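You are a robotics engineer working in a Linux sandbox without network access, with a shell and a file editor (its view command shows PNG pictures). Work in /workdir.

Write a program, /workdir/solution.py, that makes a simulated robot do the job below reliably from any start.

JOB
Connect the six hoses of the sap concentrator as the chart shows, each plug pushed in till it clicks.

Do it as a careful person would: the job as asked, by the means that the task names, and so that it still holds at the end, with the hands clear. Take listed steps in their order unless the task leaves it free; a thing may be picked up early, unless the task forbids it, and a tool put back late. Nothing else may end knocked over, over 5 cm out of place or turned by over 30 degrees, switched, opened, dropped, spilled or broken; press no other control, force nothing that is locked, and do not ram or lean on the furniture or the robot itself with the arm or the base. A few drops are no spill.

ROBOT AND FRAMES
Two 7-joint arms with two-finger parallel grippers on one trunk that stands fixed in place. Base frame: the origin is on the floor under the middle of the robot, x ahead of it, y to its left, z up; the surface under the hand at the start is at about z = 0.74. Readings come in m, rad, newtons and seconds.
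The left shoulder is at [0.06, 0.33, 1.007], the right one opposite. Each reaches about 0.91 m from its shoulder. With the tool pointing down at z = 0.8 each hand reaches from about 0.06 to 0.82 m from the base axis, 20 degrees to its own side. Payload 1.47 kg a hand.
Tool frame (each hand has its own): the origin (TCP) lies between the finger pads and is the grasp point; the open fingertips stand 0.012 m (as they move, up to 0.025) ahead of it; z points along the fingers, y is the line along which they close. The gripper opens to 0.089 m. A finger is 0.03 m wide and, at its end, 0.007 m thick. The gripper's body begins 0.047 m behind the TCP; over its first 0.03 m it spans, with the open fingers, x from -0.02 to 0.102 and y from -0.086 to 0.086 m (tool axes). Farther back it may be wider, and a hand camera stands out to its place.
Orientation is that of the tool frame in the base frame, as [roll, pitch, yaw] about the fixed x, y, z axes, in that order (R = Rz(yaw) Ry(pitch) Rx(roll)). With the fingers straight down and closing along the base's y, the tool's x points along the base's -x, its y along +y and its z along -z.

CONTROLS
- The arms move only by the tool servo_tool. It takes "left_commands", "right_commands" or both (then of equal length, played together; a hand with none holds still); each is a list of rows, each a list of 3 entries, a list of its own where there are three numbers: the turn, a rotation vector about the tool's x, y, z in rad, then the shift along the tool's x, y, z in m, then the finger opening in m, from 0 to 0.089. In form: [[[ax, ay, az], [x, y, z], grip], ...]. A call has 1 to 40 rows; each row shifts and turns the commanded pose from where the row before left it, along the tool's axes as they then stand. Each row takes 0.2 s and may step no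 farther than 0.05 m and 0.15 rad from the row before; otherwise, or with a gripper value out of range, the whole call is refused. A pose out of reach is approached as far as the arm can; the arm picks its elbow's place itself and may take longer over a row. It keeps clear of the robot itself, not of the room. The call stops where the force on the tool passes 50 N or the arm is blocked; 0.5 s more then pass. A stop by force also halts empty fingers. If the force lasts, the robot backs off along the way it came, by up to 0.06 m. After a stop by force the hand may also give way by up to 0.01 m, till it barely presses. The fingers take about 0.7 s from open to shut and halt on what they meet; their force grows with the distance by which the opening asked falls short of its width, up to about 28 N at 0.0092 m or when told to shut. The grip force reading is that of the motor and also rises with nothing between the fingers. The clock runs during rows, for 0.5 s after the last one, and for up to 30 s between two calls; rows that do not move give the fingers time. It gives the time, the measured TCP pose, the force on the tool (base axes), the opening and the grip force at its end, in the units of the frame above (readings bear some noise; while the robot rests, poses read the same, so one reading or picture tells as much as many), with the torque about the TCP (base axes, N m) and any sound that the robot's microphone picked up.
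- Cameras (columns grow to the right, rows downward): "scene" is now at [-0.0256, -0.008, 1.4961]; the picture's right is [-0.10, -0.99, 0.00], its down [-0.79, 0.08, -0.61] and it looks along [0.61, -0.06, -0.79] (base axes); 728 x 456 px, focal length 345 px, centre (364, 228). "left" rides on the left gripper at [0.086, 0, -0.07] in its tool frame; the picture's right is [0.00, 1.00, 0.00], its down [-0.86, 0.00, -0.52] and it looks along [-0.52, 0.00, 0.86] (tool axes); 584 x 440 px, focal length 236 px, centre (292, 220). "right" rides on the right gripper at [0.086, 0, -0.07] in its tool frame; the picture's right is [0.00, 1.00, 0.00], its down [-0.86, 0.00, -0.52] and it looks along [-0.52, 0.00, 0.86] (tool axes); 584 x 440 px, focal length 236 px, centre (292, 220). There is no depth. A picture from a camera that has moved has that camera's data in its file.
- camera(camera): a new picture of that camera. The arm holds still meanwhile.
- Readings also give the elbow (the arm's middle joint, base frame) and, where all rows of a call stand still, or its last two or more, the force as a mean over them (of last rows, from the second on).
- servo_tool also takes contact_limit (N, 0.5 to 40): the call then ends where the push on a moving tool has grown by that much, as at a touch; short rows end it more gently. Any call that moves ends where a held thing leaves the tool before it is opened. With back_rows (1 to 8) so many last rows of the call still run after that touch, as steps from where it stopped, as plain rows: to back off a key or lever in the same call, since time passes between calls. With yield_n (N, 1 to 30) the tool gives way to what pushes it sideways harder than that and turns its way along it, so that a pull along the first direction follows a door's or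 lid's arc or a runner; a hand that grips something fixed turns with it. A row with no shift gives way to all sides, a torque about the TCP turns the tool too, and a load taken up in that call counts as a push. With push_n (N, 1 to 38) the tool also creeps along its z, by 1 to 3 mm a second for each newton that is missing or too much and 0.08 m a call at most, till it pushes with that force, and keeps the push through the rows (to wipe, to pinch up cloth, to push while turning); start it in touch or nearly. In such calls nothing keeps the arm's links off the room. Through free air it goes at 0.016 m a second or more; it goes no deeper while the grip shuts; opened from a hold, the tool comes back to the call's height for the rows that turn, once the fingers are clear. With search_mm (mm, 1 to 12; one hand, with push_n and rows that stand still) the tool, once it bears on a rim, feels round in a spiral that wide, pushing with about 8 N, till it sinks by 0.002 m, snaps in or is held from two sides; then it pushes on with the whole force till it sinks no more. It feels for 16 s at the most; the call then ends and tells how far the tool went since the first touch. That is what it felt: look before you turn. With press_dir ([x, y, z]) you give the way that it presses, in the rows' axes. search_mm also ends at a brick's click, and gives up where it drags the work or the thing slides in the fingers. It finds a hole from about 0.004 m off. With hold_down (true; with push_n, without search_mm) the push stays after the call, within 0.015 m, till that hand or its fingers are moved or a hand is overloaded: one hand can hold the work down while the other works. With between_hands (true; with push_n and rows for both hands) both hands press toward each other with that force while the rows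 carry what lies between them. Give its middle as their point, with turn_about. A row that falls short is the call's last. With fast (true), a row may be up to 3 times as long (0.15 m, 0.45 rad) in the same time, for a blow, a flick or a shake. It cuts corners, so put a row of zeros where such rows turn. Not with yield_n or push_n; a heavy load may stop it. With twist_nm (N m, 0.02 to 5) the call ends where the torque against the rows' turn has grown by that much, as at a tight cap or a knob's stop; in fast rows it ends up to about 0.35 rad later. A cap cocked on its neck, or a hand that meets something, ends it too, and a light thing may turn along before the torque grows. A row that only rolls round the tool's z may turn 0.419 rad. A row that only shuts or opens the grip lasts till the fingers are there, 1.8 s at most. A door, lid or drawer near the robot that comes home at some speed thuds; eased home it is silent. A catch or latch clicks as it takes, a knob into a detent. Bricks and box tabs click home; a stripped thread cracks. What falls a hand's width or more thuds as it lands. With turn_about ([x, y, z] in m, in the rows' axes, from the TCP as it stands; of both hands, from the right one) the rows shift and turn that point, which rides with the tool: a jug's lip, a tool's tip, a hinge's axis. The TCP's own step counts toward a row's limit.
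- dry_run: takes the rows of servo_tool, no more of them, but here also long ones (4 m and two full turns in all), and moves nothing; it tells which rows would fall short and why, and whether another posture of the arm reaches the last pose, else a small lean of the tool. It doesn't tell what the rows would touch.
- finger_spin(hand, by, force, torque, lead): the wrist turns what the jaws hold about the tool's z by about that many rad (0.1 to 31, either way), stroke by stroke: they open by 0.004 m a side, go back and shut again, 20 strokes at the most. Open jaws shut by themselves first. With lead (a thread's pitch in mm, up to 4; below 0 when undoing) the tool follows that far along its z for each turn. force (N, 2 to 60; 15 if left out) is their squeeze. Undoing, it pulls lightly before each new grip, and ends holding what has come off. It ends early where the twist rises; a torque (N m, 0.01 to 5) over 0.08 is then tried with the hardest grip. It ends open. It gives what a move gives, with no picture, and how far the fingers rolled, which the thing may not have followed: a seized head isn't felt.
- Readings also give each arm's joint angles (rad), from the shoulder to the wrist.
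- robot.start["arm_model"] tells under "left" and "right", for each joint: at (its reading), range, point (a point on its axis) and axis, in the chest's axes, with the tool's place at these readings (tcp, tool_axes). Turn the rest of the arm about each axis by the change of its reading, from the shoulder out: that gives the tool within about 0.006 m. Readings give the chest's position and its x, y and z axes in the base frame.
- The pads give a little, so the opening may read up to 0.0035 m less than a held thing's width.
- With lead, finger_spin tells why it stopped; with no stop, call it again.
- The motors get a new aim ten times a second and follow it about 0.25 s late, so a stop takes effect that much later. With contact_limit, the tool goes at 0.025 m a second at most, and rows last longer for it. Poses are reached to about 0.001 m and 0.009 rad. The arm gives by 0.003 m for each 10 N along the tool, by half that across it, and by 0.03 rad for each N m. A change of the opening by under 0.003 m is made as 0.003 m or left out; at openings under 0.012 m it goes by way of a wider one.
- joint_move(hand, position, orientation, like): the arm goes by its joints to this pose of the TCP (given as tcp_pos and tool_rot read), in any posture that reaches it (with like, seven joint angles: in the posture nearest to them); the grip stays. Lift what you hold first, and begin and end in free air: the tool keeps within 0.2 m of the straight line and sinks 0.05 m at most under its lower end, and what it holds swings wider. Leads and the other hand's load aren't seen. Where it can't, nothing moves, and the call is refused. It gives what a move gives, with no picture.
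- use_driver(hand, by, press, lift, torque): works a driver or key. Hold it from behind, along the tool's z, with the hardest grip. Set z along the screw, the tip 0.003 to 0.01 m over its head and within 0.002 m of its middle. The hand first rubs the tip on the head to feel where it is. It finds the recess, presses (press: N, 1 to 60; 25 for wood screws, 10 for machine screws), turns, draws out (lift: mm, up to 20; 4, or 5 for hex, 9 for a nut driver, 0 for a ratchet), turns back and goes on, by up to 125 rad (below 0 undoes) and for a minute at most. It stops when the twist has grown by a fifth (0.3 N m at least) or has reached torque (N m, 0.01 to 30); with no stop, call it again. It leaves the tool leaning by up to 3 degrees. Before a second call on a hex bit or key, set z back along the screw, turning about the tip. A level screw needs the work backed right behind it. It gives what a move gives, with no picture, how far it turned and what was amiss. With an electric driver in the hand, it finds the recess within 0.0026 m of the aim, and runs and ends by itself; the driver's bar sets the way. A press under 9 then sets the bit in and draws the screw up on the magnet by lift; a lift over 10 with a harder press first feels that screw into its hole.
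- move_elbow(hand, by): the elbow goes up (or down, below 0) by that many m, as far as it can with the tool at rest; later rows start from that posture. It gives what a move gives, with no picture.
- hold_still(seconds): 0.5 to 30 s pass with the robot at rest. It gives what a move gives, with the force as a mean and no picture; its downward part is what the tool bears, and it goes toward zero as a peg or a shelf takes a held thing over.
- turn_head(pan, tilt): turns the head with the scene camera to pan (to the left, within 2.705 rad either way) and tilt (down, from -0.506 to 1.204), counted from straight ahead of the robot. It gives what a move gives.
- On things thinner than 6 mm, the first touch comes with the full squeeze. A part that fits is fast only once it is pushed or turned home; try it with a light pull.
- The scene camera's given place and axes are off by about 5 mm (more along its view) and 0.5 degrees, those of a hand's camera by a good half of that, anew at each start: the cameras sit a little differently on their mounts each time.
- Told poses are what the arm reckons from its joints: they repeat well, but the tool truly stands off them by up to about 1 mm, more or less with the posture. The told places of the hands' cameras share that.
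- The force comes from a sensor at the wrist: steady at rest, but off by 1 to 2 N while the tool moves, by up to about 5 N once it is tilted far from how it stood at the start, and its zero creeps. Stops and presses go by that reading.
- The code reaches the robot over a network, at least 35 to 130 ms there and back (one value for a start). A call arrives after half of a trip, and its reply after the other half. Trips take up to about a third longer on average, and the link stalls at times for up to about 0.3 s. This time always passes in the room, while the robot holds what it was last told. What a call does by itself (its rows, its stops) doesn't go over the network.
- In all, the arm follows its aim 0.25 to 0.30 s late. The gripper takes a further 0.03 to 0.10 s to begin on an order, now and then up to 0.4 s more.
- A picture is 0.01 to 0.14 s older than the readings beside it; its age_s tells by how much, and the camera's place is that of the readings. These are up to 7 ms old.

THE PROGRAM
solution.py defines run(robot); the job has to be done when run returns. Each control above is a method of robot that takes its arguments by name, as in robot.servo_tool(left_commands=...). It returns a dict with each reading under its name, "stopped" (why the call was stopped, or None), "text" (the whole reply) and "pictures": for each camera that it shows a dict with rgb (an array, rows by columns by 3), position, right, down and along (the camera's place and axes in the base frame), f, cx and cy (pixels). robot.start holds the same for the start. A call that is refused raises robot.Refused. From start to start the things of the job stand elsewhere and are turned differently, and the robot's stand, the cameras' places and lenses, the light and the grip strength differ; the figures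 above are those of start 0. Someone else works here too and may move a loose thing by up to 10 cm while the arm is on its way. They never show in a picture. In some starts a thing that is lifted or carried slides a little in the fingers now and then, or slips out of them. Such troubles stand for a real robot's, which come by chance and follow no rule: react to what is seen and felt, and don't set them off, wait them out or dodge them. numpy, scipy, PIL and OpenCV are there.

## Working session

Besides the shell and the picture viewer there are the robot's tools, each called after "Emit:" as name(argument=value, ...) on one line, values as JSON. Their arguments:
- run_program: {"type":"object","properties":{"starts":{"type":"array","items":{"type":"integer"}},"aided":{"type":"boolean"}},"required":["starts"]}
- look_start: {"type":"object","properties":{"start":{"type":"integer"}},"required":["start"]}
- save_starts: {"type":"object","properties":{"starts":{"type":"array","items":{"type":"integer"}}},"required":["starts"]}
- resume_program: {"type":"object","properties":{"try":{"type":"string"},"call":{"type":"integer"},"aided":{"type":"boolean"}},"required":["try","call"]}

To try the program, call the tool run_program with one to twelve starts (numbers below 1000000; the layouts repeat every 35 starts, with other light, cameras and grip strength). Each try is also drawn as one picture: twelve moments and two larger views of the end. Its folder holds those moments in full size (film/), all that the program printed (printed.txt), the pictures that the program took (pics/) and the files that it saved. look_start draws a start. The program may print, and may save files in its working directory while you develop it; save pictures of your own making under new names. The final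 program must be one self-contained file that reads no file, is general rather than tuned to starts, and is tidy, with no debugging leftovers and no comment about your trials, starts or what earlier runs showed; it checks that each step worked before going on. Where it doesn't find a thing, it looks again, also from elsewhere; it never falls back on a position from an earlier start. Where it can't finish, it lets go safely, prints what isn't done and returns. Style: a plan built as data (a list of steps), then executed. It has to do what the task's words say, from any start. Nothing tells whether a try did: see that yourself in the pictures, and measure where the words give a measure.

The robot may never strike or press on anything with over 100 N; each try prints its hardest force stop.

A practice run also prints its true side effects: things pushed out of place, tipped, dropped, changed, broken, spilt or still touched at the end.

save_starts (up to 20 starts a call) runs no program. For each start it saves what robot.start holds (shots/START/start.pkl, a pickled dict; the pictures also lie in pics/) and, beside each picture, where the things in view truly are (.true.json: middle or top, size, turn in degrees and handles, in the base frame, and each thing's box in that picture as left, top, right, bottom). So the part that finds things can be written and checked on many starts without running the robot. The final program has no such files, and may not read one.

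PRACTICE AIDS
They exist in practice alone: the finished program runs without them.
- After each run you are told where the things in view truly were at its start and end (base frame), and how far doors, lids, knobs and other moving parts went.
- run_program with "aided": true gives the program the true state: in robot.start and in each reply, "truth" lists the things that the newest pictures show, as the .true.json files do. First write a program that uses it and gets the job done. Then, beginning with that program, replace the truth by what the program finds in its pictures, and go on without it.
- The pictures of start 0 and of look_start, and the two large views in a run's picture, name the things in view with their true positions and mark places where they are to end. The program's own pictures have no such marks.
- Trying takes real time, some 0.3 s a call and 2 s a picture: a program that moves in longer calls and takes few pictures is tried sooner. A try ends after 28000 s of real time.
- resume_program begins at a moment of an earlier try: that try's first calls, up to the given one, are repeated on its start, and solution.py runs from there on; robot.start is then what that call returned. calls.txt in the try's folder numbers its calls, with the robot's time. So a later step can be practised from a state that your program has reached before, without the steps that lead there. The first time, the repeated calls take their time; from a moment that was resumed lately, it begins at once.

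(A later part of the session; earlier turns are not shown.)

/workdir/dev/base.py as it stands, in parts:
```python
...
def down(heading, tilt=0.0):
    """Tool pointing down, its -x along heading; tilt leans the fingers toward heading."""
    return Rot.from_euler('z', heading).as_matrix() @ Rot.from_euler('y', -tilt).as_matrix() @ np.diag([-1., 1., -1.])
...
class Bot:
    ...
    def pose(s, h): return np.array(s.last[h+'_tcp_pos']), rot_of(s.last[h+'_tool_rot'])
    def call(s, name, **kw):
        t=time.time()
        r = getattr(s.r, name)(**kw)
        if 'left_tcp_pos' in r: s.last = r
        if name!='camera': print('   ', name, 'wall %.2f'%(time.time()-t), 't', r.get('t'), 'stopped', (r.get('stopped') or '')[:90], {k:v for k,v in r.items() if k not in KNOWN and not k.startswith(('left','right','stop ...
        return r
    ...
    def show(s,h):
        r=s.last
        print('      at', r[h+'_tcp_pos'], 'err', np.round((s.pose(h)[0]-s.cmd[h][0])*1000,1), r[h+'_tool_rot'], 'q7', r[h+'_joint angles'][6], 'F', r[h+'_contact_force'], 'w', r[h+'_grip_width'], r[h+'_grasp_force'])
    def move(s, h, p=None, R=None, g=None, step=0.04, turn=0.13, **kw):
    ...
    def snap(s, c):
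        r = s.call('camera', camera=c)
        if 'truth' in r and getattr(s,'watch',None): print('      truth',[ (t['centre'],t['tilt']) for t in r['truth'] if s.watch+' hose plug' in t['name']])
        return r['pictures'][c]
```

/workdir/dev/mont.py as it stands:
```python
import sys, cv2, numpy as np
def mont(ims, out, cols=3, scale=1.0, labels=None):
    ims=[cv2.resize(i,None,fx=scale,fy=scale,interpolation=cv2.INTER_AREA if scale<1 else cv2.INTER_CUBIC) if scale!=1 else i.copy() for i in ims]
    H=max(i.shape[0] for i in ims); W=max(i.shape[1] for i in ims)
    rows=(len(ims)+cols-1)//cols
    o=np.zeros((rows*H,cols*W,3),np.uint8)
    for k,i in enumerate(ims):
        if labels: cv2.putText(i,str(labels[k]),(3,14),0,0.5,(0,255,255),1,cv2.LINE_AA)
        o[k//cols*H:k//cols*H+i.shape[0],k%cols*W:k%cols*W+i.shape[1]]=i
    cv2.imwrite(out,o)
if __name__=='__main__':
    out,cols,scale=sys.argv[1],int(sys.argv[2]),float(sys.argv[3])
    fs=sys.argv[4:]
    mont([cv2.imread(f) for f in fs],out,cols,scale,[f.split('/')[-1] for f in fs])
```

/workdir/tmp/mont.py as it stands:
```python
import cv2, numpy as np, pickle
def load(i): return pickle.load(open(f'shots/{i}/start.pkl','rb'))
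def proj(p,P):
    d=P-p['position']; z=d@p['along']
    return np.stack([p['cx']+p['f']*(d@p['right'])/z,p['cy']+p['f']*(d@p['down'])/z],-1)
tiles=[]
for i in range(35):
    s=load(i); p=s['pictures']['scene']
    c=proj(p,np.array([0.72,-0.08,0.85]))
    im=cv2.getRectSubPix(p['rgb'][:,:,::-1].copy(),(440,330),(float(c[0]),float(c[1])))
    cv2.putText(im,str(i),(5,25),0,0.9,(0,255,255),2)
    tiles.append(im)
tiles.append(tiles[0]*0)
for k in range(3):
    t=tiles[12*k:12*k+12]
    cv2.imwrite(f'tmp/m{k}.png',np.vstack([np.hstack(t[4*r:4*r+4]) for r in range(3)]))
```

Emit:
run_program(starts=[0], aided=true)

```text
start 0: the program ran to its end; ended at 44 s after 60 calls; force stops 0; side effects: none; picture: runs/009_start0/film.png
truly, at the start (base frame, m): green hose middle [0.541, 0.151, 0.744]; green hose plug middle [0.514, 0.338, 0.747], turned 10.0 degrees; green hose plug middle [0.569, -0.035, 0.747], turned 9.0 degrees; red hose middle [0.617, -0.334, 0.744]; red hose plug middle [0.6, -0.147, 0.747], turned 7.0 degrees; red hose plug middle [0.634, -0.522, 0.747], turned 7.0 degrees; black hose middle [0.372, 0.117, 0.744]; black hose plug middle [0.369, 0.305, 0.747], turned 2.0 degrees; black hose plug middle [0.375, -0.072, 0.747], turned 2.0 degrees; blue hose middle [0.434, -0.328, 0.744]; blue hose plug middle [0.43, -0.14, 0.747], turned 3.0 degrees; blue hose plug middle [0.439, -0.517, 0.747], turned 3.0 degrees; orange hose middle [0.519, 0.032, 0.744]; orange hose plug middle [0.487, 0.218, 0.747], turned 12.0 degrees; orange hose plug middle [0.551, -0.154, 0.747], turned 12.0 degrees; yellow hose middle [0.546, -0.224, 0.744]
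truly, at the end (base frame, m): green hose middle [0.447, 0.173, 0.761]; green hose plug middle [0.581, 0.287, 0.795], turned 15.0 degrees; green hose plug middle [0.355, 0.012, 0.748], turned 162.0 degrees; red hose middle [0.617, -0.334, 0.744]; red hose plug middle [0.6, -0.147, 0.747], turned 7.0 degrees; red hose plug middle [0.634, -0.522, 0.747], turned 7.0 degrees; black hose middle [0.373, 0.117, 0.744]; black hose plug middle [0.369, 0.305, 0.747], turned 1.0 degrees; black hose plug middle [0.375, -0.072, 0.747], turned -1.0 degrees; blue hose middle [0.434, -0.328, 0.744]; blue hose plug middle [0.43, -0.14, 0.747], turned 3.0 degrees; blue hose plug middle [0.439, -0.517, 0.747], turned 3.0 degrees; orange hose middle [0.518, 0.032, 0.744]; orange hose plug middle [0.487, 0.218, 0.747], turned 10.0 degrees; orange hose plug middle [0.551, -0.154, 0.747], turned 10.0 degrees; yellow hose middle [0.546, -0.224, 0.744]
.8171] err [-5.4 -0.9  0.6] [3.142, 0.131, -3.014] q7 -3.07 F [-12.8, -2.4, 5.0] w 0.0139 27.8
      truth [([0.579, 0.287, 0.796], 90), ([0.355, 0.012, 0.748], 87)]
[-0.03, 0.03, -0.02]
    servo_tool wall 1.59 t 34.4 stopped  {}
      at [0.5651, 0.2852, 0.8168] err [-7.6 -1.2  0.3] [3.14, 0.126, -3.014] q7 -3.053 F [-18.3, -2.2, 8.3] w 0.0139 27.4
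      truth [([0.58, 0.287, 0.796], 90), ([0.355, 0.012, 0.748], 87)]
[0.01, 0.12, 0.01]
    servo_tool wall 1.39 t 35.4 stopped  {}
      at [0.5656, 0.2852, 0.8167] err [-10.   -1.5   0.2] [3.14, 0.122, -3.014] q7 -3.056 F [-23.3, -3.3, 10.3] w 0.0139 28.0
      truth [([0.58, 0.287, 0.796], 90), ([0.355, 0.012, 0.748], 87)]
[0.01, 0.13, 0.02]
    servo_tool wall 1.57 t 36.5 stopped  {}
      at [0.5661, 0.2853, 0.8166] err [-12.5  -1.8   0.1] [3.138, 0.115, -3.014] q7 -3.056 F [-28.7, -2.7, 12.8] w 0.0139 27.7
      truth [([0.58, 0.287, 0.796], 90), ([0.355, 0.012, 0.748], 87)]
[-0.02, 0.26, 0.03]
    servo_tool wall 1.60 t 37.5 stopped  {}
      at [0.5675, 0.2852, 0.8158] err [-14.1  -2.3  -0.7] [3.138, 0.106, -3.014] q7 -3.06 F [-32.7, -3.2, 14.0] w 0.0139 27.5
      truth [([0.581, 0.287, 0.795], 92), ([0.355, 0.012, 0.748], 87)]
[-0.03, 0.4, 0.05]
    servo_tool wall 1.24 t 38.4 stopped  {}
      at [0.5685, 0.2853, 0.8157] err [-16.1  -2.6  -0.8] [3.138, 0.096, -3.015] q7 -3.061 F [-36.5, -2.9, 15.3] w 0.0139 27.9
      truth [([0.581, 0.287, 0.795], 92), ([0.355, 0.012, 0.748], 87)]
[-0.06, 0.61, 0.05]
    servo_tool wall 1.58 t 39.5 stopped  {}
      at [0.5681, 0.2853, 0.8155] err [-0.6 -0.5 -1. ] [3.141, 0.124, -3.013] q7 -3.056 F [-1.0, -1.3, -1.3] w 0.0139 28.2
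      truth [([0.581, 0.287, 0.795], 92), ([0.355, 0.012, 0.748], 87)]
    servo_tool wall 1.07 t 40.6 stopped  {}
      at [0.5685, 0.2858, 0.8169] err [-0.2 -0.   0.4] [-3.138, 0.143, -3.012] q7 -3.054 F [-0.2, -0.3, 0.0] w 0.0281 0.1
      truth [([0.581, 0.287, 0.795], 92), ([0.355, 0.012, 0.748], 87)]
    servo_tool wall 0.83 t 42.0 stopped  {}
      at [0.5583, 0.2849, 0.8774] err [-0.3  0.4  0.5] [-3.138, 0.143, -3.012] q7 -2.957 F [-0.4, 0.1, 0.0] w 0.0281 0.1
      truth [([0.581, 0.287, 0.795], 92), ([0.355, 0.012, 0.748], 87)]
    servo_tool wall 1.26 t 43.9 stopped  {}
      at [0.5445, 0.0811, 0.9964] err [-0.2  0.1 -0.5] [3.136, 0.141, -3.013] q7 -2.498 F [0.2, 0.2, 0.0] w 0.0888 0.1
      truth [([0.581, 0.287, 0.795], 92), ([0.355, 0.012, 0.748], 87)]
      truth [([0.581, 0.287, 0.795], 92), ([0.355, 0.012, 0.748], 87)]
```

```bash
cd /workdir && cut -c1-170 runs/009_start0/printed.txt | grep -vE "^(left|right|chest|head)" | head -90; python3 -c "
import sys,glob; sys.path.insert(0,'dev')
from mont import mont
import cv2
fs=sorted(glob.glob('runs/009_start0/pics/*_scene.png'))[1:]
mont([cv2.imread(f)[60:340,120:420] for f in fs],'tmp/z0.png',4,1.3,[f[-13:] for f in fs])
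"
```

```text
    servo_tool wall 2.32 t 3.1 stopped  {}
      at [0.3001, -0.4996, 1.0001] err [0.1 0.4 0.1] [-3.14, 0.002, -3.138] q7 -2.932 F [0.1, 0.3, 0.0] w 0.0888 0.1
    servo_tool wall 2.40 t 6.5 stopped  {}
      at [0.5172, 0.3227, 0.7998] err [ 0.6 -0.5 -0.2] [3.14, 0.143, -1.398] q7 -1.487 F [0.3, -0.5, 0.4] w 0.024 0.1
      truth [([0.514, 0.338, 0.747], 90), ([0.569, -0.035, 0.747], 90)]
    servo_tool wall 0.79 t 7.6 stopped  {}
      at [0.5164, 0.3233, 0.7726] err [-0.2  0.1  0.6] [-3.141, 0.141, -1.398] q7 -1.529 F [-0.3, -0.1, 0.3] w 0.024 0.1
    servo_tool wall 1.25 t 9.3 stopped stopped in row 5 (left hand): the force on the tool changed by as much as was asked; the c {}
      at [0.5171, 0.3226, 0.767] err [0. 0. 0.] [3.141, 0.14, -1.398] q7 -1.536 F [0.1, -0.2, 0.3] w 0.024 0.2
    servo_tool wall 0.66 t 10.1 stopped  {}
      at [0.5172, 0.3228, 0.768] err [ 0.1  0.2 -0.2] [3.141, 0.14, -1.398] q7 -1.534 F [0.2, -0.2, 0.0] w 0.024 0.0
      truth [([0.514, 0.338, 0.747], 90), ([0.569, -0.035, 0.747], 90)]
    servo_tool wall 1.52 t 11.5 stopped  {}
      at [0.5172, 0.3228, 0.768] err [ 0.1  0.2 -0.2] [3.141, 0.14, -1.398] q7 -1.534 F [0.1, -0.3, 0.0] w 0.0139 28.0
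      truth [([0.515, 0.338, 0.747], 90), ([0.569, -0.035, 0.747], 90)]
    servo_tool wall 4.33 t 13.6 stopped  {}
      at [0.486, 0.2238, 0.9505] err [-0.6  0.6  0.5] [3.141, 0.142, -1.398] q7 -0.995 F [0.0, 0.3, -0.1] w 0.0139 27.9
      truth [([0.484, 0.239, 0.93], 90), ([0.575, -0.063, 0.748], 79)]
      truth [([0.484, 0.239, 0.93], 90), ([0.575, -0.063, 0.748], 78)]
    servo_tool wall 5.18 t 16.3 stopped  {}
      at [0.4189, 0.1491, 1.1697] err [-1.1 -0.9 -0.3] [3.141, 0.141, -1.4] q7 -0.796 F [-0.1, -0.1, -0.5] w 0.0139 27.3
      truth [([0.416, 0.164, 1.149], 90), ([0.443, 0.002, 0.837], 14)]
      truth [([0.417, 0.164, 1.149], 90), ([0.468, 0.011, 0.837], 13)]
      truth [([0.417, 0.165, 1.149], 90), ([0.484, 0.048, 0.829], 9)]
    servo_tool wall 3.47 t 18.2 stopped  {}
      at [0.4198, 0.0994, 1.1691] err [-0.2 -0.6 -0.9] [3.14, 0.136, -2.009] q7 -1.318 F [0.0, -0.2, -0.4] w 0.0139 27.8
      truth [([0.426, 0.113, 1.148], 90), ([0.355, 0.003, 0.827], 8)]
      truth [([0.426, 0.113, 1.148], 90), ([0.369, -0.018, 0.83], 9)]
    servo_tool wall 3.35 t 20.1 stopped  {}
      at [0.4192, 0.0997, 1.0687] err [-0.8 -0.3 -1.3] [-3.14, 0.14, -2.007] q7 -1.23 F [-0.1, -0.5, -0.2] w 0.0139 27.9
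      truth [([0.426, 0.113, 1.048], 90), ([0.361, -0.023, 0.763], 16)]
    servo_tool wall 8.15 t 23.6 stopped  {}
      at [0.5015, 0.2777, 0.8752] err [-0.7  0.5 -0.3] [-3.141, 0.141, -2.444] q7 -2.138 F [-0.1, -0.4, -0.3] w 0.0139 27.9
      truth [([0.513, 0.288, 0.854], 90), ([0.354, -0.021, 0.747], 87)]
      truth [([0.513, 0.287, 0.854], 90), ([0.354, -0.021, 0.748], 88)]
    servo_tool wall 4.98 t 25.6 stopped  {}
      at [0.5313, 0.2812, 0.8213] err [-0.7  0.1 -0.2] [-3.142, 0.143, -3.011] q7 -3.054 F [-0.3, 0.1, 0.1] w 0.0139 27.6
      truth [([0.546, 0.283, 0.8], 90), ([0.356, -0.011, 0.748], 87)]
      truth [([0.546, 0.283, 0.8], 90), ([0.356, -0.011, 0.748], 87)]
    servo_tool wall 1.87 t 26.6 stopped  {}
      at [0.545, 0.2829, 0.8158] err [-0.9  0.  -0.7] [-3.142, 0.143, -3.009] q7 -3.051 F [-0.3, -0.4, 0.0] w 0.0139 28.2
      truth [([0.56, 0.285, 0.795], 90), ([0.355, -0.005, 0.748], 87)]
    servo_tool wall 2.65 t 28.2 stopped  {}
      at [0.5542, 0.2839, 0.8162] err [-0.6 -0.1 -0.3] [-3.142, 0.141, -3.009] q7 -3.067 F [-0.2, -0.4, -0.4] w 0.0139 28.0
      truth [([0.569, 0.286, 0.795], 90), ([0.355, -0.005, 0.748], 87)]
[0.02, -0.02, 0.02]
    servo_tool wall 2.00 t 29.4 stopped  {}
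      at [0.5568, 0.2839, 0.8167] err [-1.  -0.5  0.2] [-3.142, 0.141, -3.009] q7 -3.074 F [-2.3, -1.0, 1.3] w 0.0139 28.0
      truth [([0.572, 0.286, 0.796], 90), ([0.355, -0.004, 0.748], 87)]
[-0.03, 0.0, 0.0]
    servo_tool wall 1.77 t 30.3 stopped  {}
      at [0.5578, 0.2843, 0.8171] err [-3.  -0.5  0.6] [-3.141, 0.136, -3.012] q7 -3.06 F [-7.7, -1.6, 3.3] w 0.0139 28.1
      truth [([0.573, 0.286, 0.796], 90), ([0.355, -0.004, 0.748], 87)]
[-0.01, -0.01, 0.01]
    servo_tool wall 1.51 t 31.4 stopped  {}
      at [0.5587, 0.2842, 0.8168] err [-5.  -1.   0.3] [-3.141, 0.134, -3.012] q7 -3.061 F [-12.6, -2.3, 6.6] w 0.0139 27.8
      truth [([0.573, 0.286, 0.796], 90), ([0.355, -0.004, 0.748], 87)]
[0.01, 0.0, 0.02]
    servo_tool wall 1.44 t 32.3 stopped  {}
      at [0.5595, 0.2843, 0.8169] err [-7.2 -1.3  0.4] [3.14, 0.129, -3.013] q7 -3.061 F [-15.6, -2.0, 6.9] w 0.0139 27.7
      truth [([0.574, 0.287, 0.796], 90), ([0.355, -0.004, 0.748], 87)]
[0.01, 0.08, 0.04]
    servo_tool wall 2.35 t 33.4 stopped  {}
      at [0.5643, 0.2851, 0.8171] err [-5.4 -0.9  0.6] [3.142, 0.131, -3.014] q7 -3.07 F [-12.8, -2.4, 5.0] w 0.0139 27.8
      truth [([0.579, 0.287, 0.796], 90), ([0.355, 0.012, 0.748], 87)]
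[-0.03, 0.03, -0.02]
    servo_tool wall 1.59 t 34.4 stopped  {}
      at [0.5651, 0.2852, 0.8168] err [-7.6 -1.2  0.3] [3.14, 0.126, -3.014] q7 -3.053 F [-18.3, -2.2, 8.3] w 0.0139 27.4
      truth [([0.58, 0.287, 0.796], 90), ([0.355, 0.012, 0.748], 87)]
[0.01, 0.12, 0.01]
    servo_tool wall 1.39 t 35.4 stopped  {}
      at [0.5656, 0.2852, 0.8167] err [-10.   -1.5   0.2] [3.14, 0.122, -3.014] q7 -3.056 F [-23.3, -3.3, 10.3] w 0.0139 28.0
      truth [([0.58, 0.287, 0.796], 90), ([0.355, 0.012, 0.748], 87)]
[0.01, 0.13, 0.02]
    servo_tool wall 1.57 t 36.5 stopped  {}
      at [0.5661, 0.2853, 0.8166] err [-12.5  -1.8   0.1] [3.138, 0.115, -3.014] q7 -3.056 F [-28.7, -2.7, 12.8] w 0.0139 27.7
      truth [([0.58, 0.287, 0.796], 90), ([0.355, 0.012, 0.748], 87)]
[-0.02, 0.26, 0.03]
    servo_tool wall 1.60 t 37.5 stopped  {}
      at [0.5675, 0.2852, 0.8158] err [-14.1  -2.3  -0.7] [3.138, 0.106, -3.014] q7 -3.06 F [-32.7, -3.2, 14.0] w 0.0139 27.5
      truth [([0.581, 0.287, 0.795], 92), ([0.355, 0.012, 0.748], 87)]
[-0.03, 0.4, 0.05]
    servo_tool wall 1.24 t 38.4 stopped  {}
      at [0.5685, 0.2853, 0.8157] err [-16.1  -2.6  -0.8] [3.138, 0.096, -3.015] q7 -3.061 F [-36.5, -2.9, 15.3] w 0.0139 27.9
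      truth [([0.581, 0.287, 0.795], 92), ([0.355, 0.012, 0.748], 87)]
[-0.06, 0.61, 0.05]
    servo_tool wall 1.58 t 39.5 stopped  {}
      at [0.5681, 0.2853, 0.8155] err [-0.6 -0.5 -1. ] [3.141, 0.124, -3.013] q7 -3.056 F [-1.0, -1.3, -1.3] w 0.0139 28.2
      truth [([0.581, 0.287, 0.795], 92), ([0.355, 0.012, 0.748], 87)]
    servo_tool wall 1.07 t 40.6 stopped  {}
```

View /workdir/tmp/z0.png

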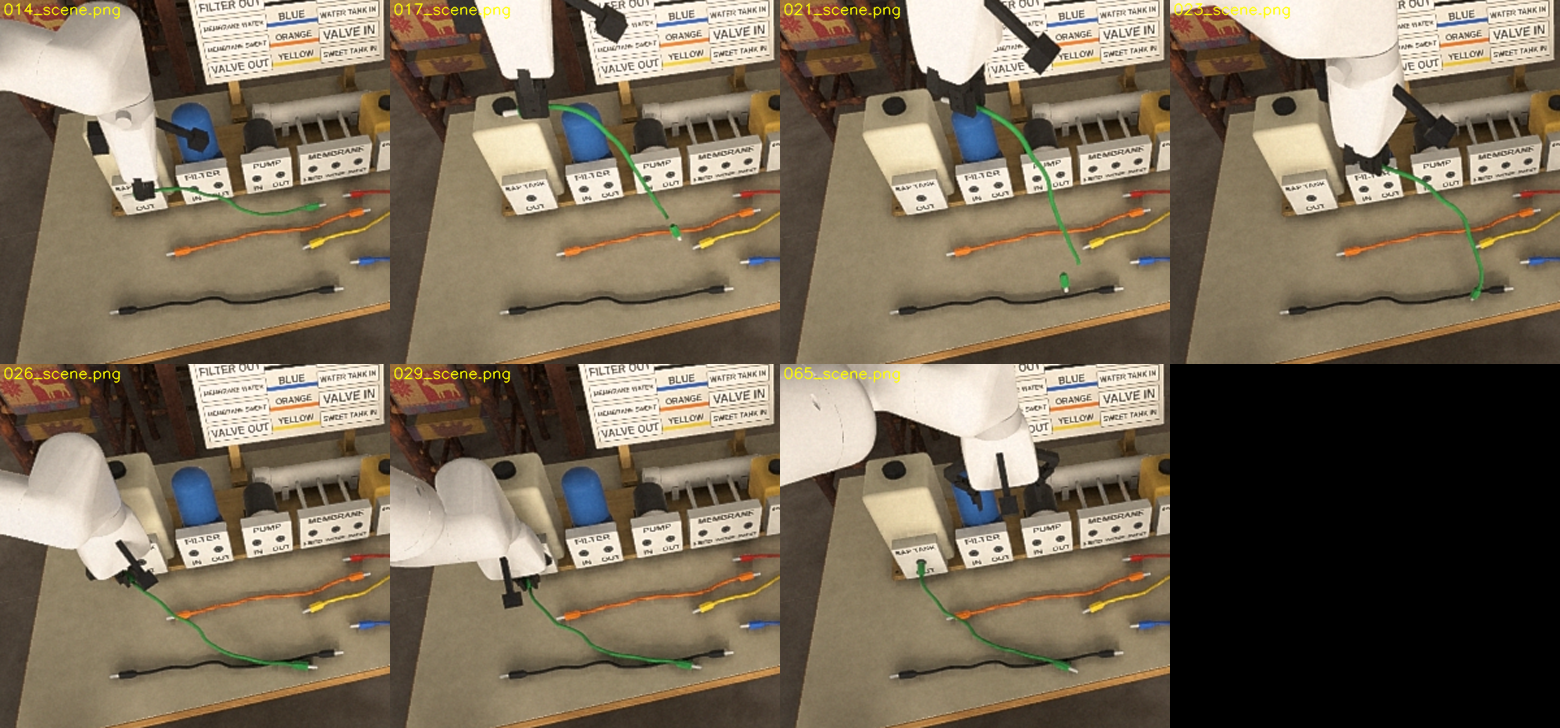

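```bash
cd /workdir && grep -n -E "26\.6|28\.2" runs/009_start0/calls.txt; cat > dev/e6.py <<'E'
def run(robot):
    b=Bot(robot); b.watch='green'; b.grip['left']=0
    T=np.radians(8)
    H=np.radians(7.4); n=np.array([np.cos(H),np.sin(H),0]); u=np.array([np.sin(H),-np.cos(H),0]); S=np.array([0.5915,0.2888,0.7955])
    R=down(H,T)
    for f in (8,14,20,26,32,38):
        r=b.call('servo_tool',left_commands=[[[0,0,0],[0,0,0],0.0]]*6,push_n=f,press_dir=list(R.T@n),yield_n=2); b.show('left'); b.snap('left')
        print(f,r['left_ft_torque'],[l for l in r['text'].split('\n') if not l.startswith(('left_','right_','chest','head'))])
    b.cmd['left']=b.pose('left')
    r=b.move('left',g=0.028); b.snap('left')
    p,R=b.pose('left')
    b.move('left',p-n*0.01+[0,0,0.04]); b.snap('left')
    b.move('left',p+n*0.0+u*0.0+[0,0,0.2]-n*0.06); 
    b.move('left',S-n*0.07+u*0.0+[0,0,0.05],down(H+1.2,0.0),g=0.06); b.snap('left')
E
cat dev/base.py dev/e6.py > solution.py
```

```text
28:28 26.6 s servo_tool
30:30 28.2 s servo_tool
```

Emit:
resume_program(try="runs/009_start0", call=30, aided=true)

```text
start 0: the program ran to its end; ended at 47 s after 19 calls; force stops 0; side effects: none; picture: runs/010_start0/film.png
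truly, at the start (base frame, m): green hose middle [0.541, 0.151, 0.744]; green hose plug middle [0.514, 0.338, 0.747], turned 10.0 degrees; green hose plug middle [0.569, -0.035, 0.747], turned 9.0 degrees; red hose middle [0.617, -0.334, 0.744]; red hose plug middle [0.6, -0.147, 0.747], turned 7.0 degrees; red hose plug middle [0.634, -0.522, 0.747], turned 7.0 degrees; black hose middle [0.372, 0.117, 0.744]; black hose plug middle [0.369, 0.305, 0.747], turned 2.0 degrees; black hose plug middle [0.375, -0.072, 0.747], turned 2.0 degrees; blue hose middle [0.434, -0.328, 0.744]; blue hose plug middle [0.43, -0.14, 0.747], turned 3.0 degrees; blue hose plug middle [0.439, -0.517, 0.747], turned 3.0 degrees; orange hose middle [0.519, 0.032, 0.744]; orange hose plug middle [0.487, 0.218, 0.747], turned 12.0 degrees; orange hose plug middle [0.551, -0.154, 0.747], turned 12.0 degrees; yellow hose middle [0.546, -0.224, 0.744]
truly, at the end (base frame, m): green hose middle [0.451, 0.173, 0.765]; green hose plug middle [0.585, 0.288, 0.796], turned 147.0 degrees; green hose plug middle [0.355, 0.013, 0.748], turned 162.0 degrees; red hose middle [0.617, -0.334, 0.744]; red hose plug middle [0.6, -0.147, 0.747], turned 7.0 degrees; red hose plug middle [0.634, -0.522, 0.747], turned 7.0 degrees; black hose middle [0.373, 0.117, 0.744]; black hose plug middle [0.369, 0.305, 0.747], turned 1.0 degrees; black hose plug middle [0.375, -0.072, 0.747], turned -1.0 degrees; blue hose middle [0.434, -0.328, 0.744]; blue hose plug middle [0.43, -0.14, 0.747], turned 3.0 degrees; blue hose plug middle [0.439, -0.517, 0.747], turned 3.0 degrees; orange hose middle [0.518, 0.032, 0.744]; orange hose plug middle [0.487, 0.218, 0.747], turned 10.0 degrees; orange hose plug middle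 [0.551, -0.154, 0.747], turned 10.0 degrees; yellow hose middle [0.546, -0.224, 0.744]
.4 0.3 0.9] [3.142, 0.126, -3.013] q7 -3.058 F [-12.5, -2.4, 2.5] w 0.0139 27.5
      truth [([0.574, 0.286, 0.796], 89), ([0.355, -0.004, 0.748], 87)]
14 [0.0, 0.13, 0.01] ['t: 32.0', "left joints allow a turn about the tool's z of: [0.0, -6.283]"]
    servo_tool wall 3.38 t 34.0 stopped  {}
      at [0.5653, 0.2849, 0.8177] err [11.2  0.8  1.3] [3.14, 0.115, -3.012] q7 -3.065 F [-17.6, -2.3, 1.9] w 0.0139 28.4
      truth [([0.58, 0.287, 0.796], 89), ([0.355, 0.012, 0.748], 87)]
20 [0.01, 0.25, 0.03] ['t: 34.0', "left joints allow a turn about the tool's z of: [0.0, -6.283]"]
    servo_tool wall 3.43 t 35.9 stopped  {}
      at [0.5663, 0.2852, 0.8182] err [12.2  1.1  1.8] [3.138, 0.103, -3.016] q7 -3.07 F [-25.1, -3.7, 2.4] w 0.0139 27.7
      truth [([0.58, 0.287, 0.797], 88), ([0.355, 0.012, 0.748], 87)]
26 [-0.03, 0.42, 0.01] ['t: 35.9', "left joints allow a turn about the tool's z of: [0.0, -6.283]"]
    servo_tool wall 3.21 t 37.9 stopped  {}
      at [0.5671, 0.2852, 0.8182] err [13.   1.1  1.8] [3.136, 0.096, -3.014] q7 -3.068 F [-32.0, -4.4, 2.7] w 0.0139 28.1
      truth [([0.581, 0.287, 0.797], 88), ([0.355, 0.012, 0.748], 87)]
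32 [-0.03, 0.41, 0.04] ['t: 37.9', "left joints allow a turn about the tool's z of: [0.0, -6.283]"]
    servo_tool wall 4.06 t 39.9 stopped  {'heard': 'snap'}
      at [0.5724, 0.2859, 0.8177] err [18.3  1.8  1.3] [3.136, 0.086, -3.016] q7 -3.074 F [-36.2, -5.3, 1.6] w 0.0139 27.7
      truth [([0.585, 0.288, 0.796], 89), ([0.355, 0.013, 0.748], 87)]
38 [-0.05, 0.57, 0.06] ['t: 39.9', "left joints allow a turn about the tool's z of: [0.0, -6.283]", 'heard: snap']
    servo_tool wall 2.00 t 41.2 stopped  {}
      at [0.5747, 0.2826, 0.8175] err [ 2.3 -3.3 -0.2] [3.135, 0.094, -3.018] q7 -3.049 F [-34.5, -8.7, 0.9] w 0.0276 0.2
      truth [([0.585, 0.288, 0.796], 90), ([0.355, 0.013, 0.748], 87)]
    servo_tool wall 1.25 t 42.3 stopped  {}
      at [0.5742, 0.2844, 0.8569] err [ 9.4  3.1 -0.6] [3.136, 0.105, -3.014] q7 -3.002 F [-12.1, -1.2, -8.6] w 0.0281 0.2
      truth [([0.585, 0.288, 0.796], 90), ([0.355, 0.013, 0.748], 87)]
    servo_tool wall 1.30 t 44.1 stopped  {}
SHORT
      at [0.5236, 0.2775, 1.0231] err [0. 0. 0.] [3.138, 0.139, -3.018] q7 -2.812 F [-0.1, -0.5, 0.2] w 0.0281 0.1
    servo_tool wall 2.00 t 46.7 stopped  {}
      at [0.5228, 0.2791, 0.8465] err [ 0.7 -0.7  1. ] [-3.14, 0.002, -1.805] q7 -1.763 F [0.3, -0.4, 0.1] w 0.06 0.1
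      truth [([0.585, 0.288, 0.796], 90), ([0.355, 0.013, 0.748], 87)]
```

```bash
cd /workdir && cut -c1-400 runs/010_start0/printed.txt | head -14; python3 -c "
import sys,glob; sys.path.insert(0,'dev')
from mont import mont
import cv2
fs=sorted(glob.glob('runs/010_start0/pics/*_left.png'))
mont([cv2.imread(f)[235:355,252:342] for f in fs[-9:-2]]+[cv2.resize(cv2.imread(fs[-1]),None,fx=0.4,fy=0.4,interpolation=cv2.INTER_AREA)[:120,20:110]],'tmp/z0.png',8,2.5)
"
```

```text
    servo_tool wall 3.30 t 30.1 stopped  {}
      at [0.5581, 0.284, 0.817] err [ 4.  -0.1  0.6] [-3.142, 0.138, -3.009] q7 -3.074 F [-7.9, -1.3, 2.8] w 0.0139 28.1
      truth [([0.573, 0.286, 0.796], 90), ([0.355, -0.004, 0.748], 87)]
8 [0.0, 0.04, 0.02] ['t: 30.1', "left joints allow a turn about the tool's z of: [0.0, -6.283]"]
    servo_tool wall 3.36 t 32.0 stopped  {}
      at [0.5595, 0.2844, 0.8173] err [5.4 0.3 0.9] [3.142, 0.126, -3.013] q7 -3.058 F [-12.5, -2.4, 2.5] w 0.0139 27.5
      truth [([0.574, 0.286, 0.796], 89), ([0.355, -0.004, 0.748], 87)]
14 [0.0, 0.13, 0.01] ['t: 32.0', "left joints allow a turn about the tool's z of: [0.0, -6.283]"]
    servo_tool wall 3.38 t 34.0 stopped  {}
      at [0.5653, 0.2849, 0.8177] err [11.2  0.8  1.3] [3.14, 0.115, -3.012] q7 -3.065 F [-17.6, -2.3, 1.9] w 0.0139 28.4
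      truth [([0.58, 0.287, 0.796], 89), ([0.355, 0.012, 0.748], 87)]
20 [0.01, 0.25, 0.03] ['t: 34.0', "left joints allow a turn about the tool's z of: [0.0, -6.283]"]
    servo_tool wall 3.43 t 35.9 stopped  {}
      at [0.5663, 0.2852, 0.8182] err [12.2  1.1  1.8] [3.138, 0.103, -3.016] q7 -3.07 F [-25.1, -3.7, 2.4] w 0.0139 27.7
```

```bash
cd /workdir && cat > dev/kin.py <<'E'
import numpy as np, pickle
from scipy.spatial.transform import Rotation as Rot
def turn(axis, a):
    x,y,z=axis; K=np.array([[0,-z,y],[z,0,-x],[-y,x,0]])
    return np.eye(3)+np.sin(a)*K+(1-np.cos(a))*K@K
class Arm:
    def __init__(s,start,h):
        m=start['arm_model'][h]; s.at=np.array(m['at']); s.lo,s.hi=np.array(m['range']).T
        s.P=np.array(m['point'])+start['chest position']; s.A=np.array(m['axis']); s.A/=np.linalg.norm(s.A,axis=1)[:,None]
        s.tcp=np.array(m['tcp'])+start['chest position']; s.R=np.array(m['tool_axes']).T
    def fk(s,q):
        R=np.eye(3);t=np.zeros(3);P=[];A=[]
        for i in range(7):
            p=R@s.P[i]+t;a=R@s.A[i];P.append(p);A.append(a)
            T=turn(a,q[i]-s.at[i]);R=T@R;t=T@(t-p)+p
        return R@s.tcp+t,R@s.R,np.array(P),np.array(A)
if __name__=='__main__':
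    np.set_printoptions(precision=4,suppress=True)
    for i in (0,1):
        st=pickle.load(open(f'shots/{i}/start.pkl','rb'))
        for h in ('left','right'):
            a=Arm(st,h);p,R,P,A=a.fk(np.zeros(7));print(h,p,R.T.round(3).tolist(),P.round(4).tolist(),A.round(3).tolist(),sep='\n')
    st=pickle.load(open(f'shots/0/start.pkl','rb'));a=Arm(st,'left')
    print(a.fk([0.461, 0.325, -0.386, 2.105, 0.178, 0.738, -3.053])[:2])
E
python3 dev/kin.py
```

```text
left
[-0.0408  0.33    1.8893]
[[-1.0, 0.0, 0.0], [-0.0, -1.0, 0.0], [0.0, 0.0, 1.0]]
[[0.06, 0.3299, 1.007], [0.06, 0.3299, 1.007], [0.06, 0.3299, 1.3], [0.1125, 0.3299, 1.3], [0.0351, 0.3299, 1.6425], [0.0351, 0.3299, 1.6425], [-0.0409, 0.3299, 1.7395]]
[[0.0, 0.0, -1.0], [0.0, 1.0, 0.0], [-0.0, -0.0, -1.0], [0.0, 1.0, -0.0], [-0.0, -0.0, -1.0], [0.0, 1.0, -0.0], [-0.0, -0.0, -1.0]]
right
[-0.0411 -0.3301  1.8893]
[[-1.0, -0.0, -0.0], [0.0, -1.0, -0.0], [-0.0, -0.0, 1.0]]
[[0.06, -0.3301, 1.007], [0.06, -0.3301, 1.007], [0.06, -0.3301, 1.3], [0.1125, -0.3301, 1.3], [0.0349, -0.3301, 1.6425], [0.0349, -0.3301, 1.6425], [-0.0411, -0.3301, 1.7395]]
[[0.0, 0.0, 1.0], [-0.0, 1.0, 0.0], [-0.0, -0.0, 1.0], [-0.0, 1.0, 0.0], [-0.0, -0.0, 1.0], [-0.0, 1.0, 0.0], [-0.0, -0.0, 1.0]]
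left
[-0.0412  0.3299  1.8893]
[[-1.0, -0.0, -0.0], [0.0, -1.0, 0.0], [-0.0, 0.0, 1.0]]
[[0.0598, 0.3299, 1.0071], [0.0598, 0.3299, 1.0071], [0.0598, 0.3299, 1.3001], [0.1123, 0.3299, 1.3001], [0.0348, 0.3299, 1.6425], [0.0348, 0.3299, 1.6425], [-0.0412, 0.3299, 1.7395]]
[[0.0, 0.0, -1.0], [-0.0, 1.0, 0.0], [0.0, -0.0, -1.0], [-0.0, 1.0, -0.0], [-0.0, -0.0, -1.0], [-0.0, 1.0, -0.0], [0.0, -0.0, -1.0]]
right
[-0.0412 -0.3301  1.8895]
[[-1.0, -0.0, 0.0], [0.0, -1.0, -0.0], [0.0, -0.0, 1.0]]
[[0.0598, -0.3301, 1.0071], [0.0598, -0.3301, 1.0071], [0.0598, -0.3301, 1.3001], [0.1122, -0.3301, 1.3001], [0.0347, -0.3302, 1.6427], [0.0347, -0.3302, 1.6427], [-0.0413, -0.3301, 1.7397]]
[[0.0, 0.0, 1.0], [0.0, 1.0, 0.0], [-0.0, -0.0, 1.0], [-0.0, 1.0, 0.0], [0.0, -0.0, 1.0], [-0.0, 1.0, 0.0], [0.0, -0.0, 1.0]]
(array([0.5588, 0.286 , 0.8217]), array([[-0.9919, -0.1267,  0.0038],
       [-0.1267,  0.9919,  0.0006],
       [-0.0039,  0.0001, -1.    ]]))
```

```bash
cd /workdir; ls; ls dev tmp runs; cat dev/base.py; cat dev/e6.py; cat dev/kin.py; cat dev/vis.py
```

```text
dev
pics
runs
shots
solution.py
start0
tmp
dev:
base.py
e1.py
e2.py
e3.py
e4.py
e5.py
e6.py
kin.py
machines.pkl
mont.py
vis.py

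runs:
003_start12
004_start0
005_start0
006_start0
007_start0
008_start0
009_start0
010_start0

tmp:
m0.png
m1.png
m2.png
mont.py
t1.py
t2.py
t3.py
t4.py
t5.py
tr.py
z0.png
import time, pickle
import numpy as np, cv2
from scipy.spatial.transform import Rotation as Rot

def rot_of(rpy): return Rot.from_euler('xyz', rpy).as_matrix()
def rpy_of(R): return [float(v) for v in Rot.from_matrix(R).as_euler('xyz')]
def down(heading, tilt=0.0):
    """Tool pointing down, its -x along heading; tilt leans the fingers toward heading."""
    return Rot.from_euler('z', heading).as_matrix() @ Rot.from_euler('y', -tilt).as_matrix() @ np.diag([-1., 1., -1.])
KNOWN=('t','stopped','text','pictures','truth','chest position','chest axes','head pan, tilt')
class Bot:
    def __init__(s, robot):
        s.r = robot; s.last = robot.start
        if 'left_tcp_pos' not in s.last: s.last=robot.hold_still(seconds=0.5)
        s.grip = {h: s.last[h+'_grip_width'] for h in ('left','right')}
        s.cmd={h:s.pose(h) for h in ('left','right')}
    def pose(s, h): return np.array(s.last[h+'_tcp_pos']), rot_of(s.last[h+'_tool_rot'])
    def call(s, name, **kw):
        t=time.time()
        r = getattr(s.r, name)(**kw)
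        if 'left_tcp_pos' in r: s.last = r
        if name!='camera': print('   ', name, 'wall %.2f'%(time.time()-t), 't', r.get('t'), 'stopped', (r.get('stopped') or '')[:90], {k:v for k,v in r.items() if k not in KNOWN and not k.startswith(('left','right','stopped'))})
        return r
    def rows(s, p0, R0, p1, R1, g, step=0.04, turn=0.13):
        w = Rot.from_matrix(R0.T@R1).as_rotvec()
        n = max(1, int(np.ceil(max(np.linalg.norm(p1-p0)/step, np.linalg.norm(w)/turn))))
        out=[]; R=R0
        for i in range(n):
            out.append([list(map(float,w/n)), list(map(float,R.T@(p1-p0)/n)), float(min(g,0.089))])
            R = R@Rot.from_rotvec(w/n).as_matrix()
        return out
    def show(s,h):
        r=s.last
        print('      at', r[h+'_tcp_pos'], 'err', np.round((s.pose(h)[0]-s.cmd[h][0])*1000,1), r[h+'_tool_rot'], 'q7', r[h+'_joint angles'][6], 'F', r[h+'_contact_force'], 'w', r[h+'_grip_width'], r[h+'_grasp_force'])
    def move(s, h, p=None, R=None, g=None, step=0.04, turn=0.13, **kw):
        p0,R0 = s.cmd[h]
        if g is not None: s.grip[h]=g
        p1=p0 if p is None else np.array(p,float); R1=R0 if R is None else R
        rows = s.rows(p0,R0,p1,R1,s.grip[h],step,turn)
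        s.cmd[h]=(p1,R1)
        while rows:
            r = s.call('servo_tool', **{h+'_commands':rows[:40]}, **kw); rows=rows[40:]
            if r['stopped']: 
                s.cmd[h]=(s.pose(h)[0],R1)
                break
        if not r['stopped'] and np.linalg.norm(r[h+'_contact_force'])<2 and Rot.from_matrix(s.pose(h)[1].T@R1).magnitude()>0.04:
            print('SHORT'); s.cmd[h]=s.pose(h)
        s.show(h)
        return r
    def snap(s, c):
        r = s.call('camera', camera=c)
        if 'truth' in r and getattr(s,'watch',None): print('      truth',[ (t['centre'],t['tilt']) for t in r['truth'] if s.watch+' hose plug' in t['name']])
        return r['pictures'][c]
def run(robot):
    b=Bot(robot); b.watch='green'; b.grip['left']=0
    T=np.radians(8)
    H=np.radians(7.4); n=np.array([np.cos(H),np.sin(H),0]); u=np.array([np.sin(H),-np.cos(H),0]); S=np.array([0.5915,0.2888,0.7955])
    R=down(H,T)
    for f in (8,14,20,26,32,38):
        r=b.call('servo_tool',left_commands=[[[0,0,0],[0,0,0],0.0]]*6,push_n=f,press_dir=list(R.T@n),yield_n=2); b.show('left'); b.snap('left')
        print(f,r['left_ft_torque'],[l for l in r['text'].split('\n') if not l.startswith(('left_','right_','chest','head'))])
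    b.cmd['left']=b.pose('left')
    r=b.move('left',g=0.028); b.snap('left')
    p,R=b.pose('left')
    b.move('left',p-n*0.01+[0,0,0.04]); b.snap('left')
    b.move('left',p+n*0.0+u*0.0+[0,0,0.2]-n*0.06); 
    b.move('left',S-n*0.07+u*0.0+[0,0,0.05],down(H+1.2,0.0),g=0.06); b.snap('left')
import numpy as np, pickle
from scipy.spatial.transform import Rotation as Rot
def turn(axis, a):
    x,y,z=axis; K=np.array([[0,-z,y],[z,0,-x],[-y,x,0]])
    return np.eye(3)+np.sin(a)*K+(1-np.cos(a))*K@K
class Arm:
    def __init__(s,start,h):
        m=start['arm_model'][h]; s.at=np.array(m['at']); s.lo,s.hi=np.array(m['range']).T
        s.P=np.array(m['point'])+start['chest position']; s.A=np.array(m['axis']); s.A/=np.linalg.norm(s.A,axis=1)[:,None]
        s.tcp=np.array(m['tcp'])+start['chest position']; s.R=np.array(m['tool_axes']).T
    def fk(s,q):
        R=np.eye(3);t=np.zeros(3);P=[];A=[]
        for i in range(7):
            p=R@s.P[i]+t;a=R@s.A[i];P.append(p);A.append(a)
            T=turn(a,q[i]-s.at[i]);R=T@R;t=T@(t-p)+p
        return R@s.tcp+t,R@s.R,np.array(P),np.array(A)
if __name__=='__main__':
    np.set_printoptions(precision=4,suppress=True)
    for i in (0,1):
        st=pickle.load(open(f'shots/{i}/start.pkl','rb'))
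        for h in ('left','right'):
            a=Arm(st,h);p,R,P,A=a.fk(np.zeros(7));print(h,p,R.T.round(3).tolist(),P.round(4).tolist(),A.round(3).tolist(),sep='\n')
    st=pickle.load(open(f'shots/0/start.pkl','rb'));a=Arm(st,'left')
    print(a.fk([0.461, 0.325, -0.386, 2.105, 0.178, 0.738, -3.053])[:2])
import json, cv2, numpy as np
def loadpic(f):
    p={k:(np.array(v) if isinstance(v,list) else v) for k,v in json.load(open(f[:-4]+'.json')).items()}
    p['rgb']=cv2.imread(f)[:,:,::-1].copy(); return p
def ray(p,uv):
    d=p['along']+p['right']*(uv[0]-p['cx'])/p['f']+p['down']*(uv[1]-p['cy'])/p['f']; return d/np.linalg.norm(d)
def proj(p,P):
    d=np.asarray(P)-p['position']; z=d@p['along']
    return np.stack([p['cx']+p['f']*(d@p['right'])/z,p['cy']+p['f']*(d@p['down'])/z],-1)
def tri(obs):
    A=np.zeros((3,3));b=np.zeros(3)
    for p,uv in obs:
        d=ray(p,uv);M=np.eye(3)-np.outer(d,d);A+=M;b+=M@p['position']
    X=np.linalg.solve(A,b)
    return X,[np.round(proj(p,X)-uv,1) for p,uv in obs]
```

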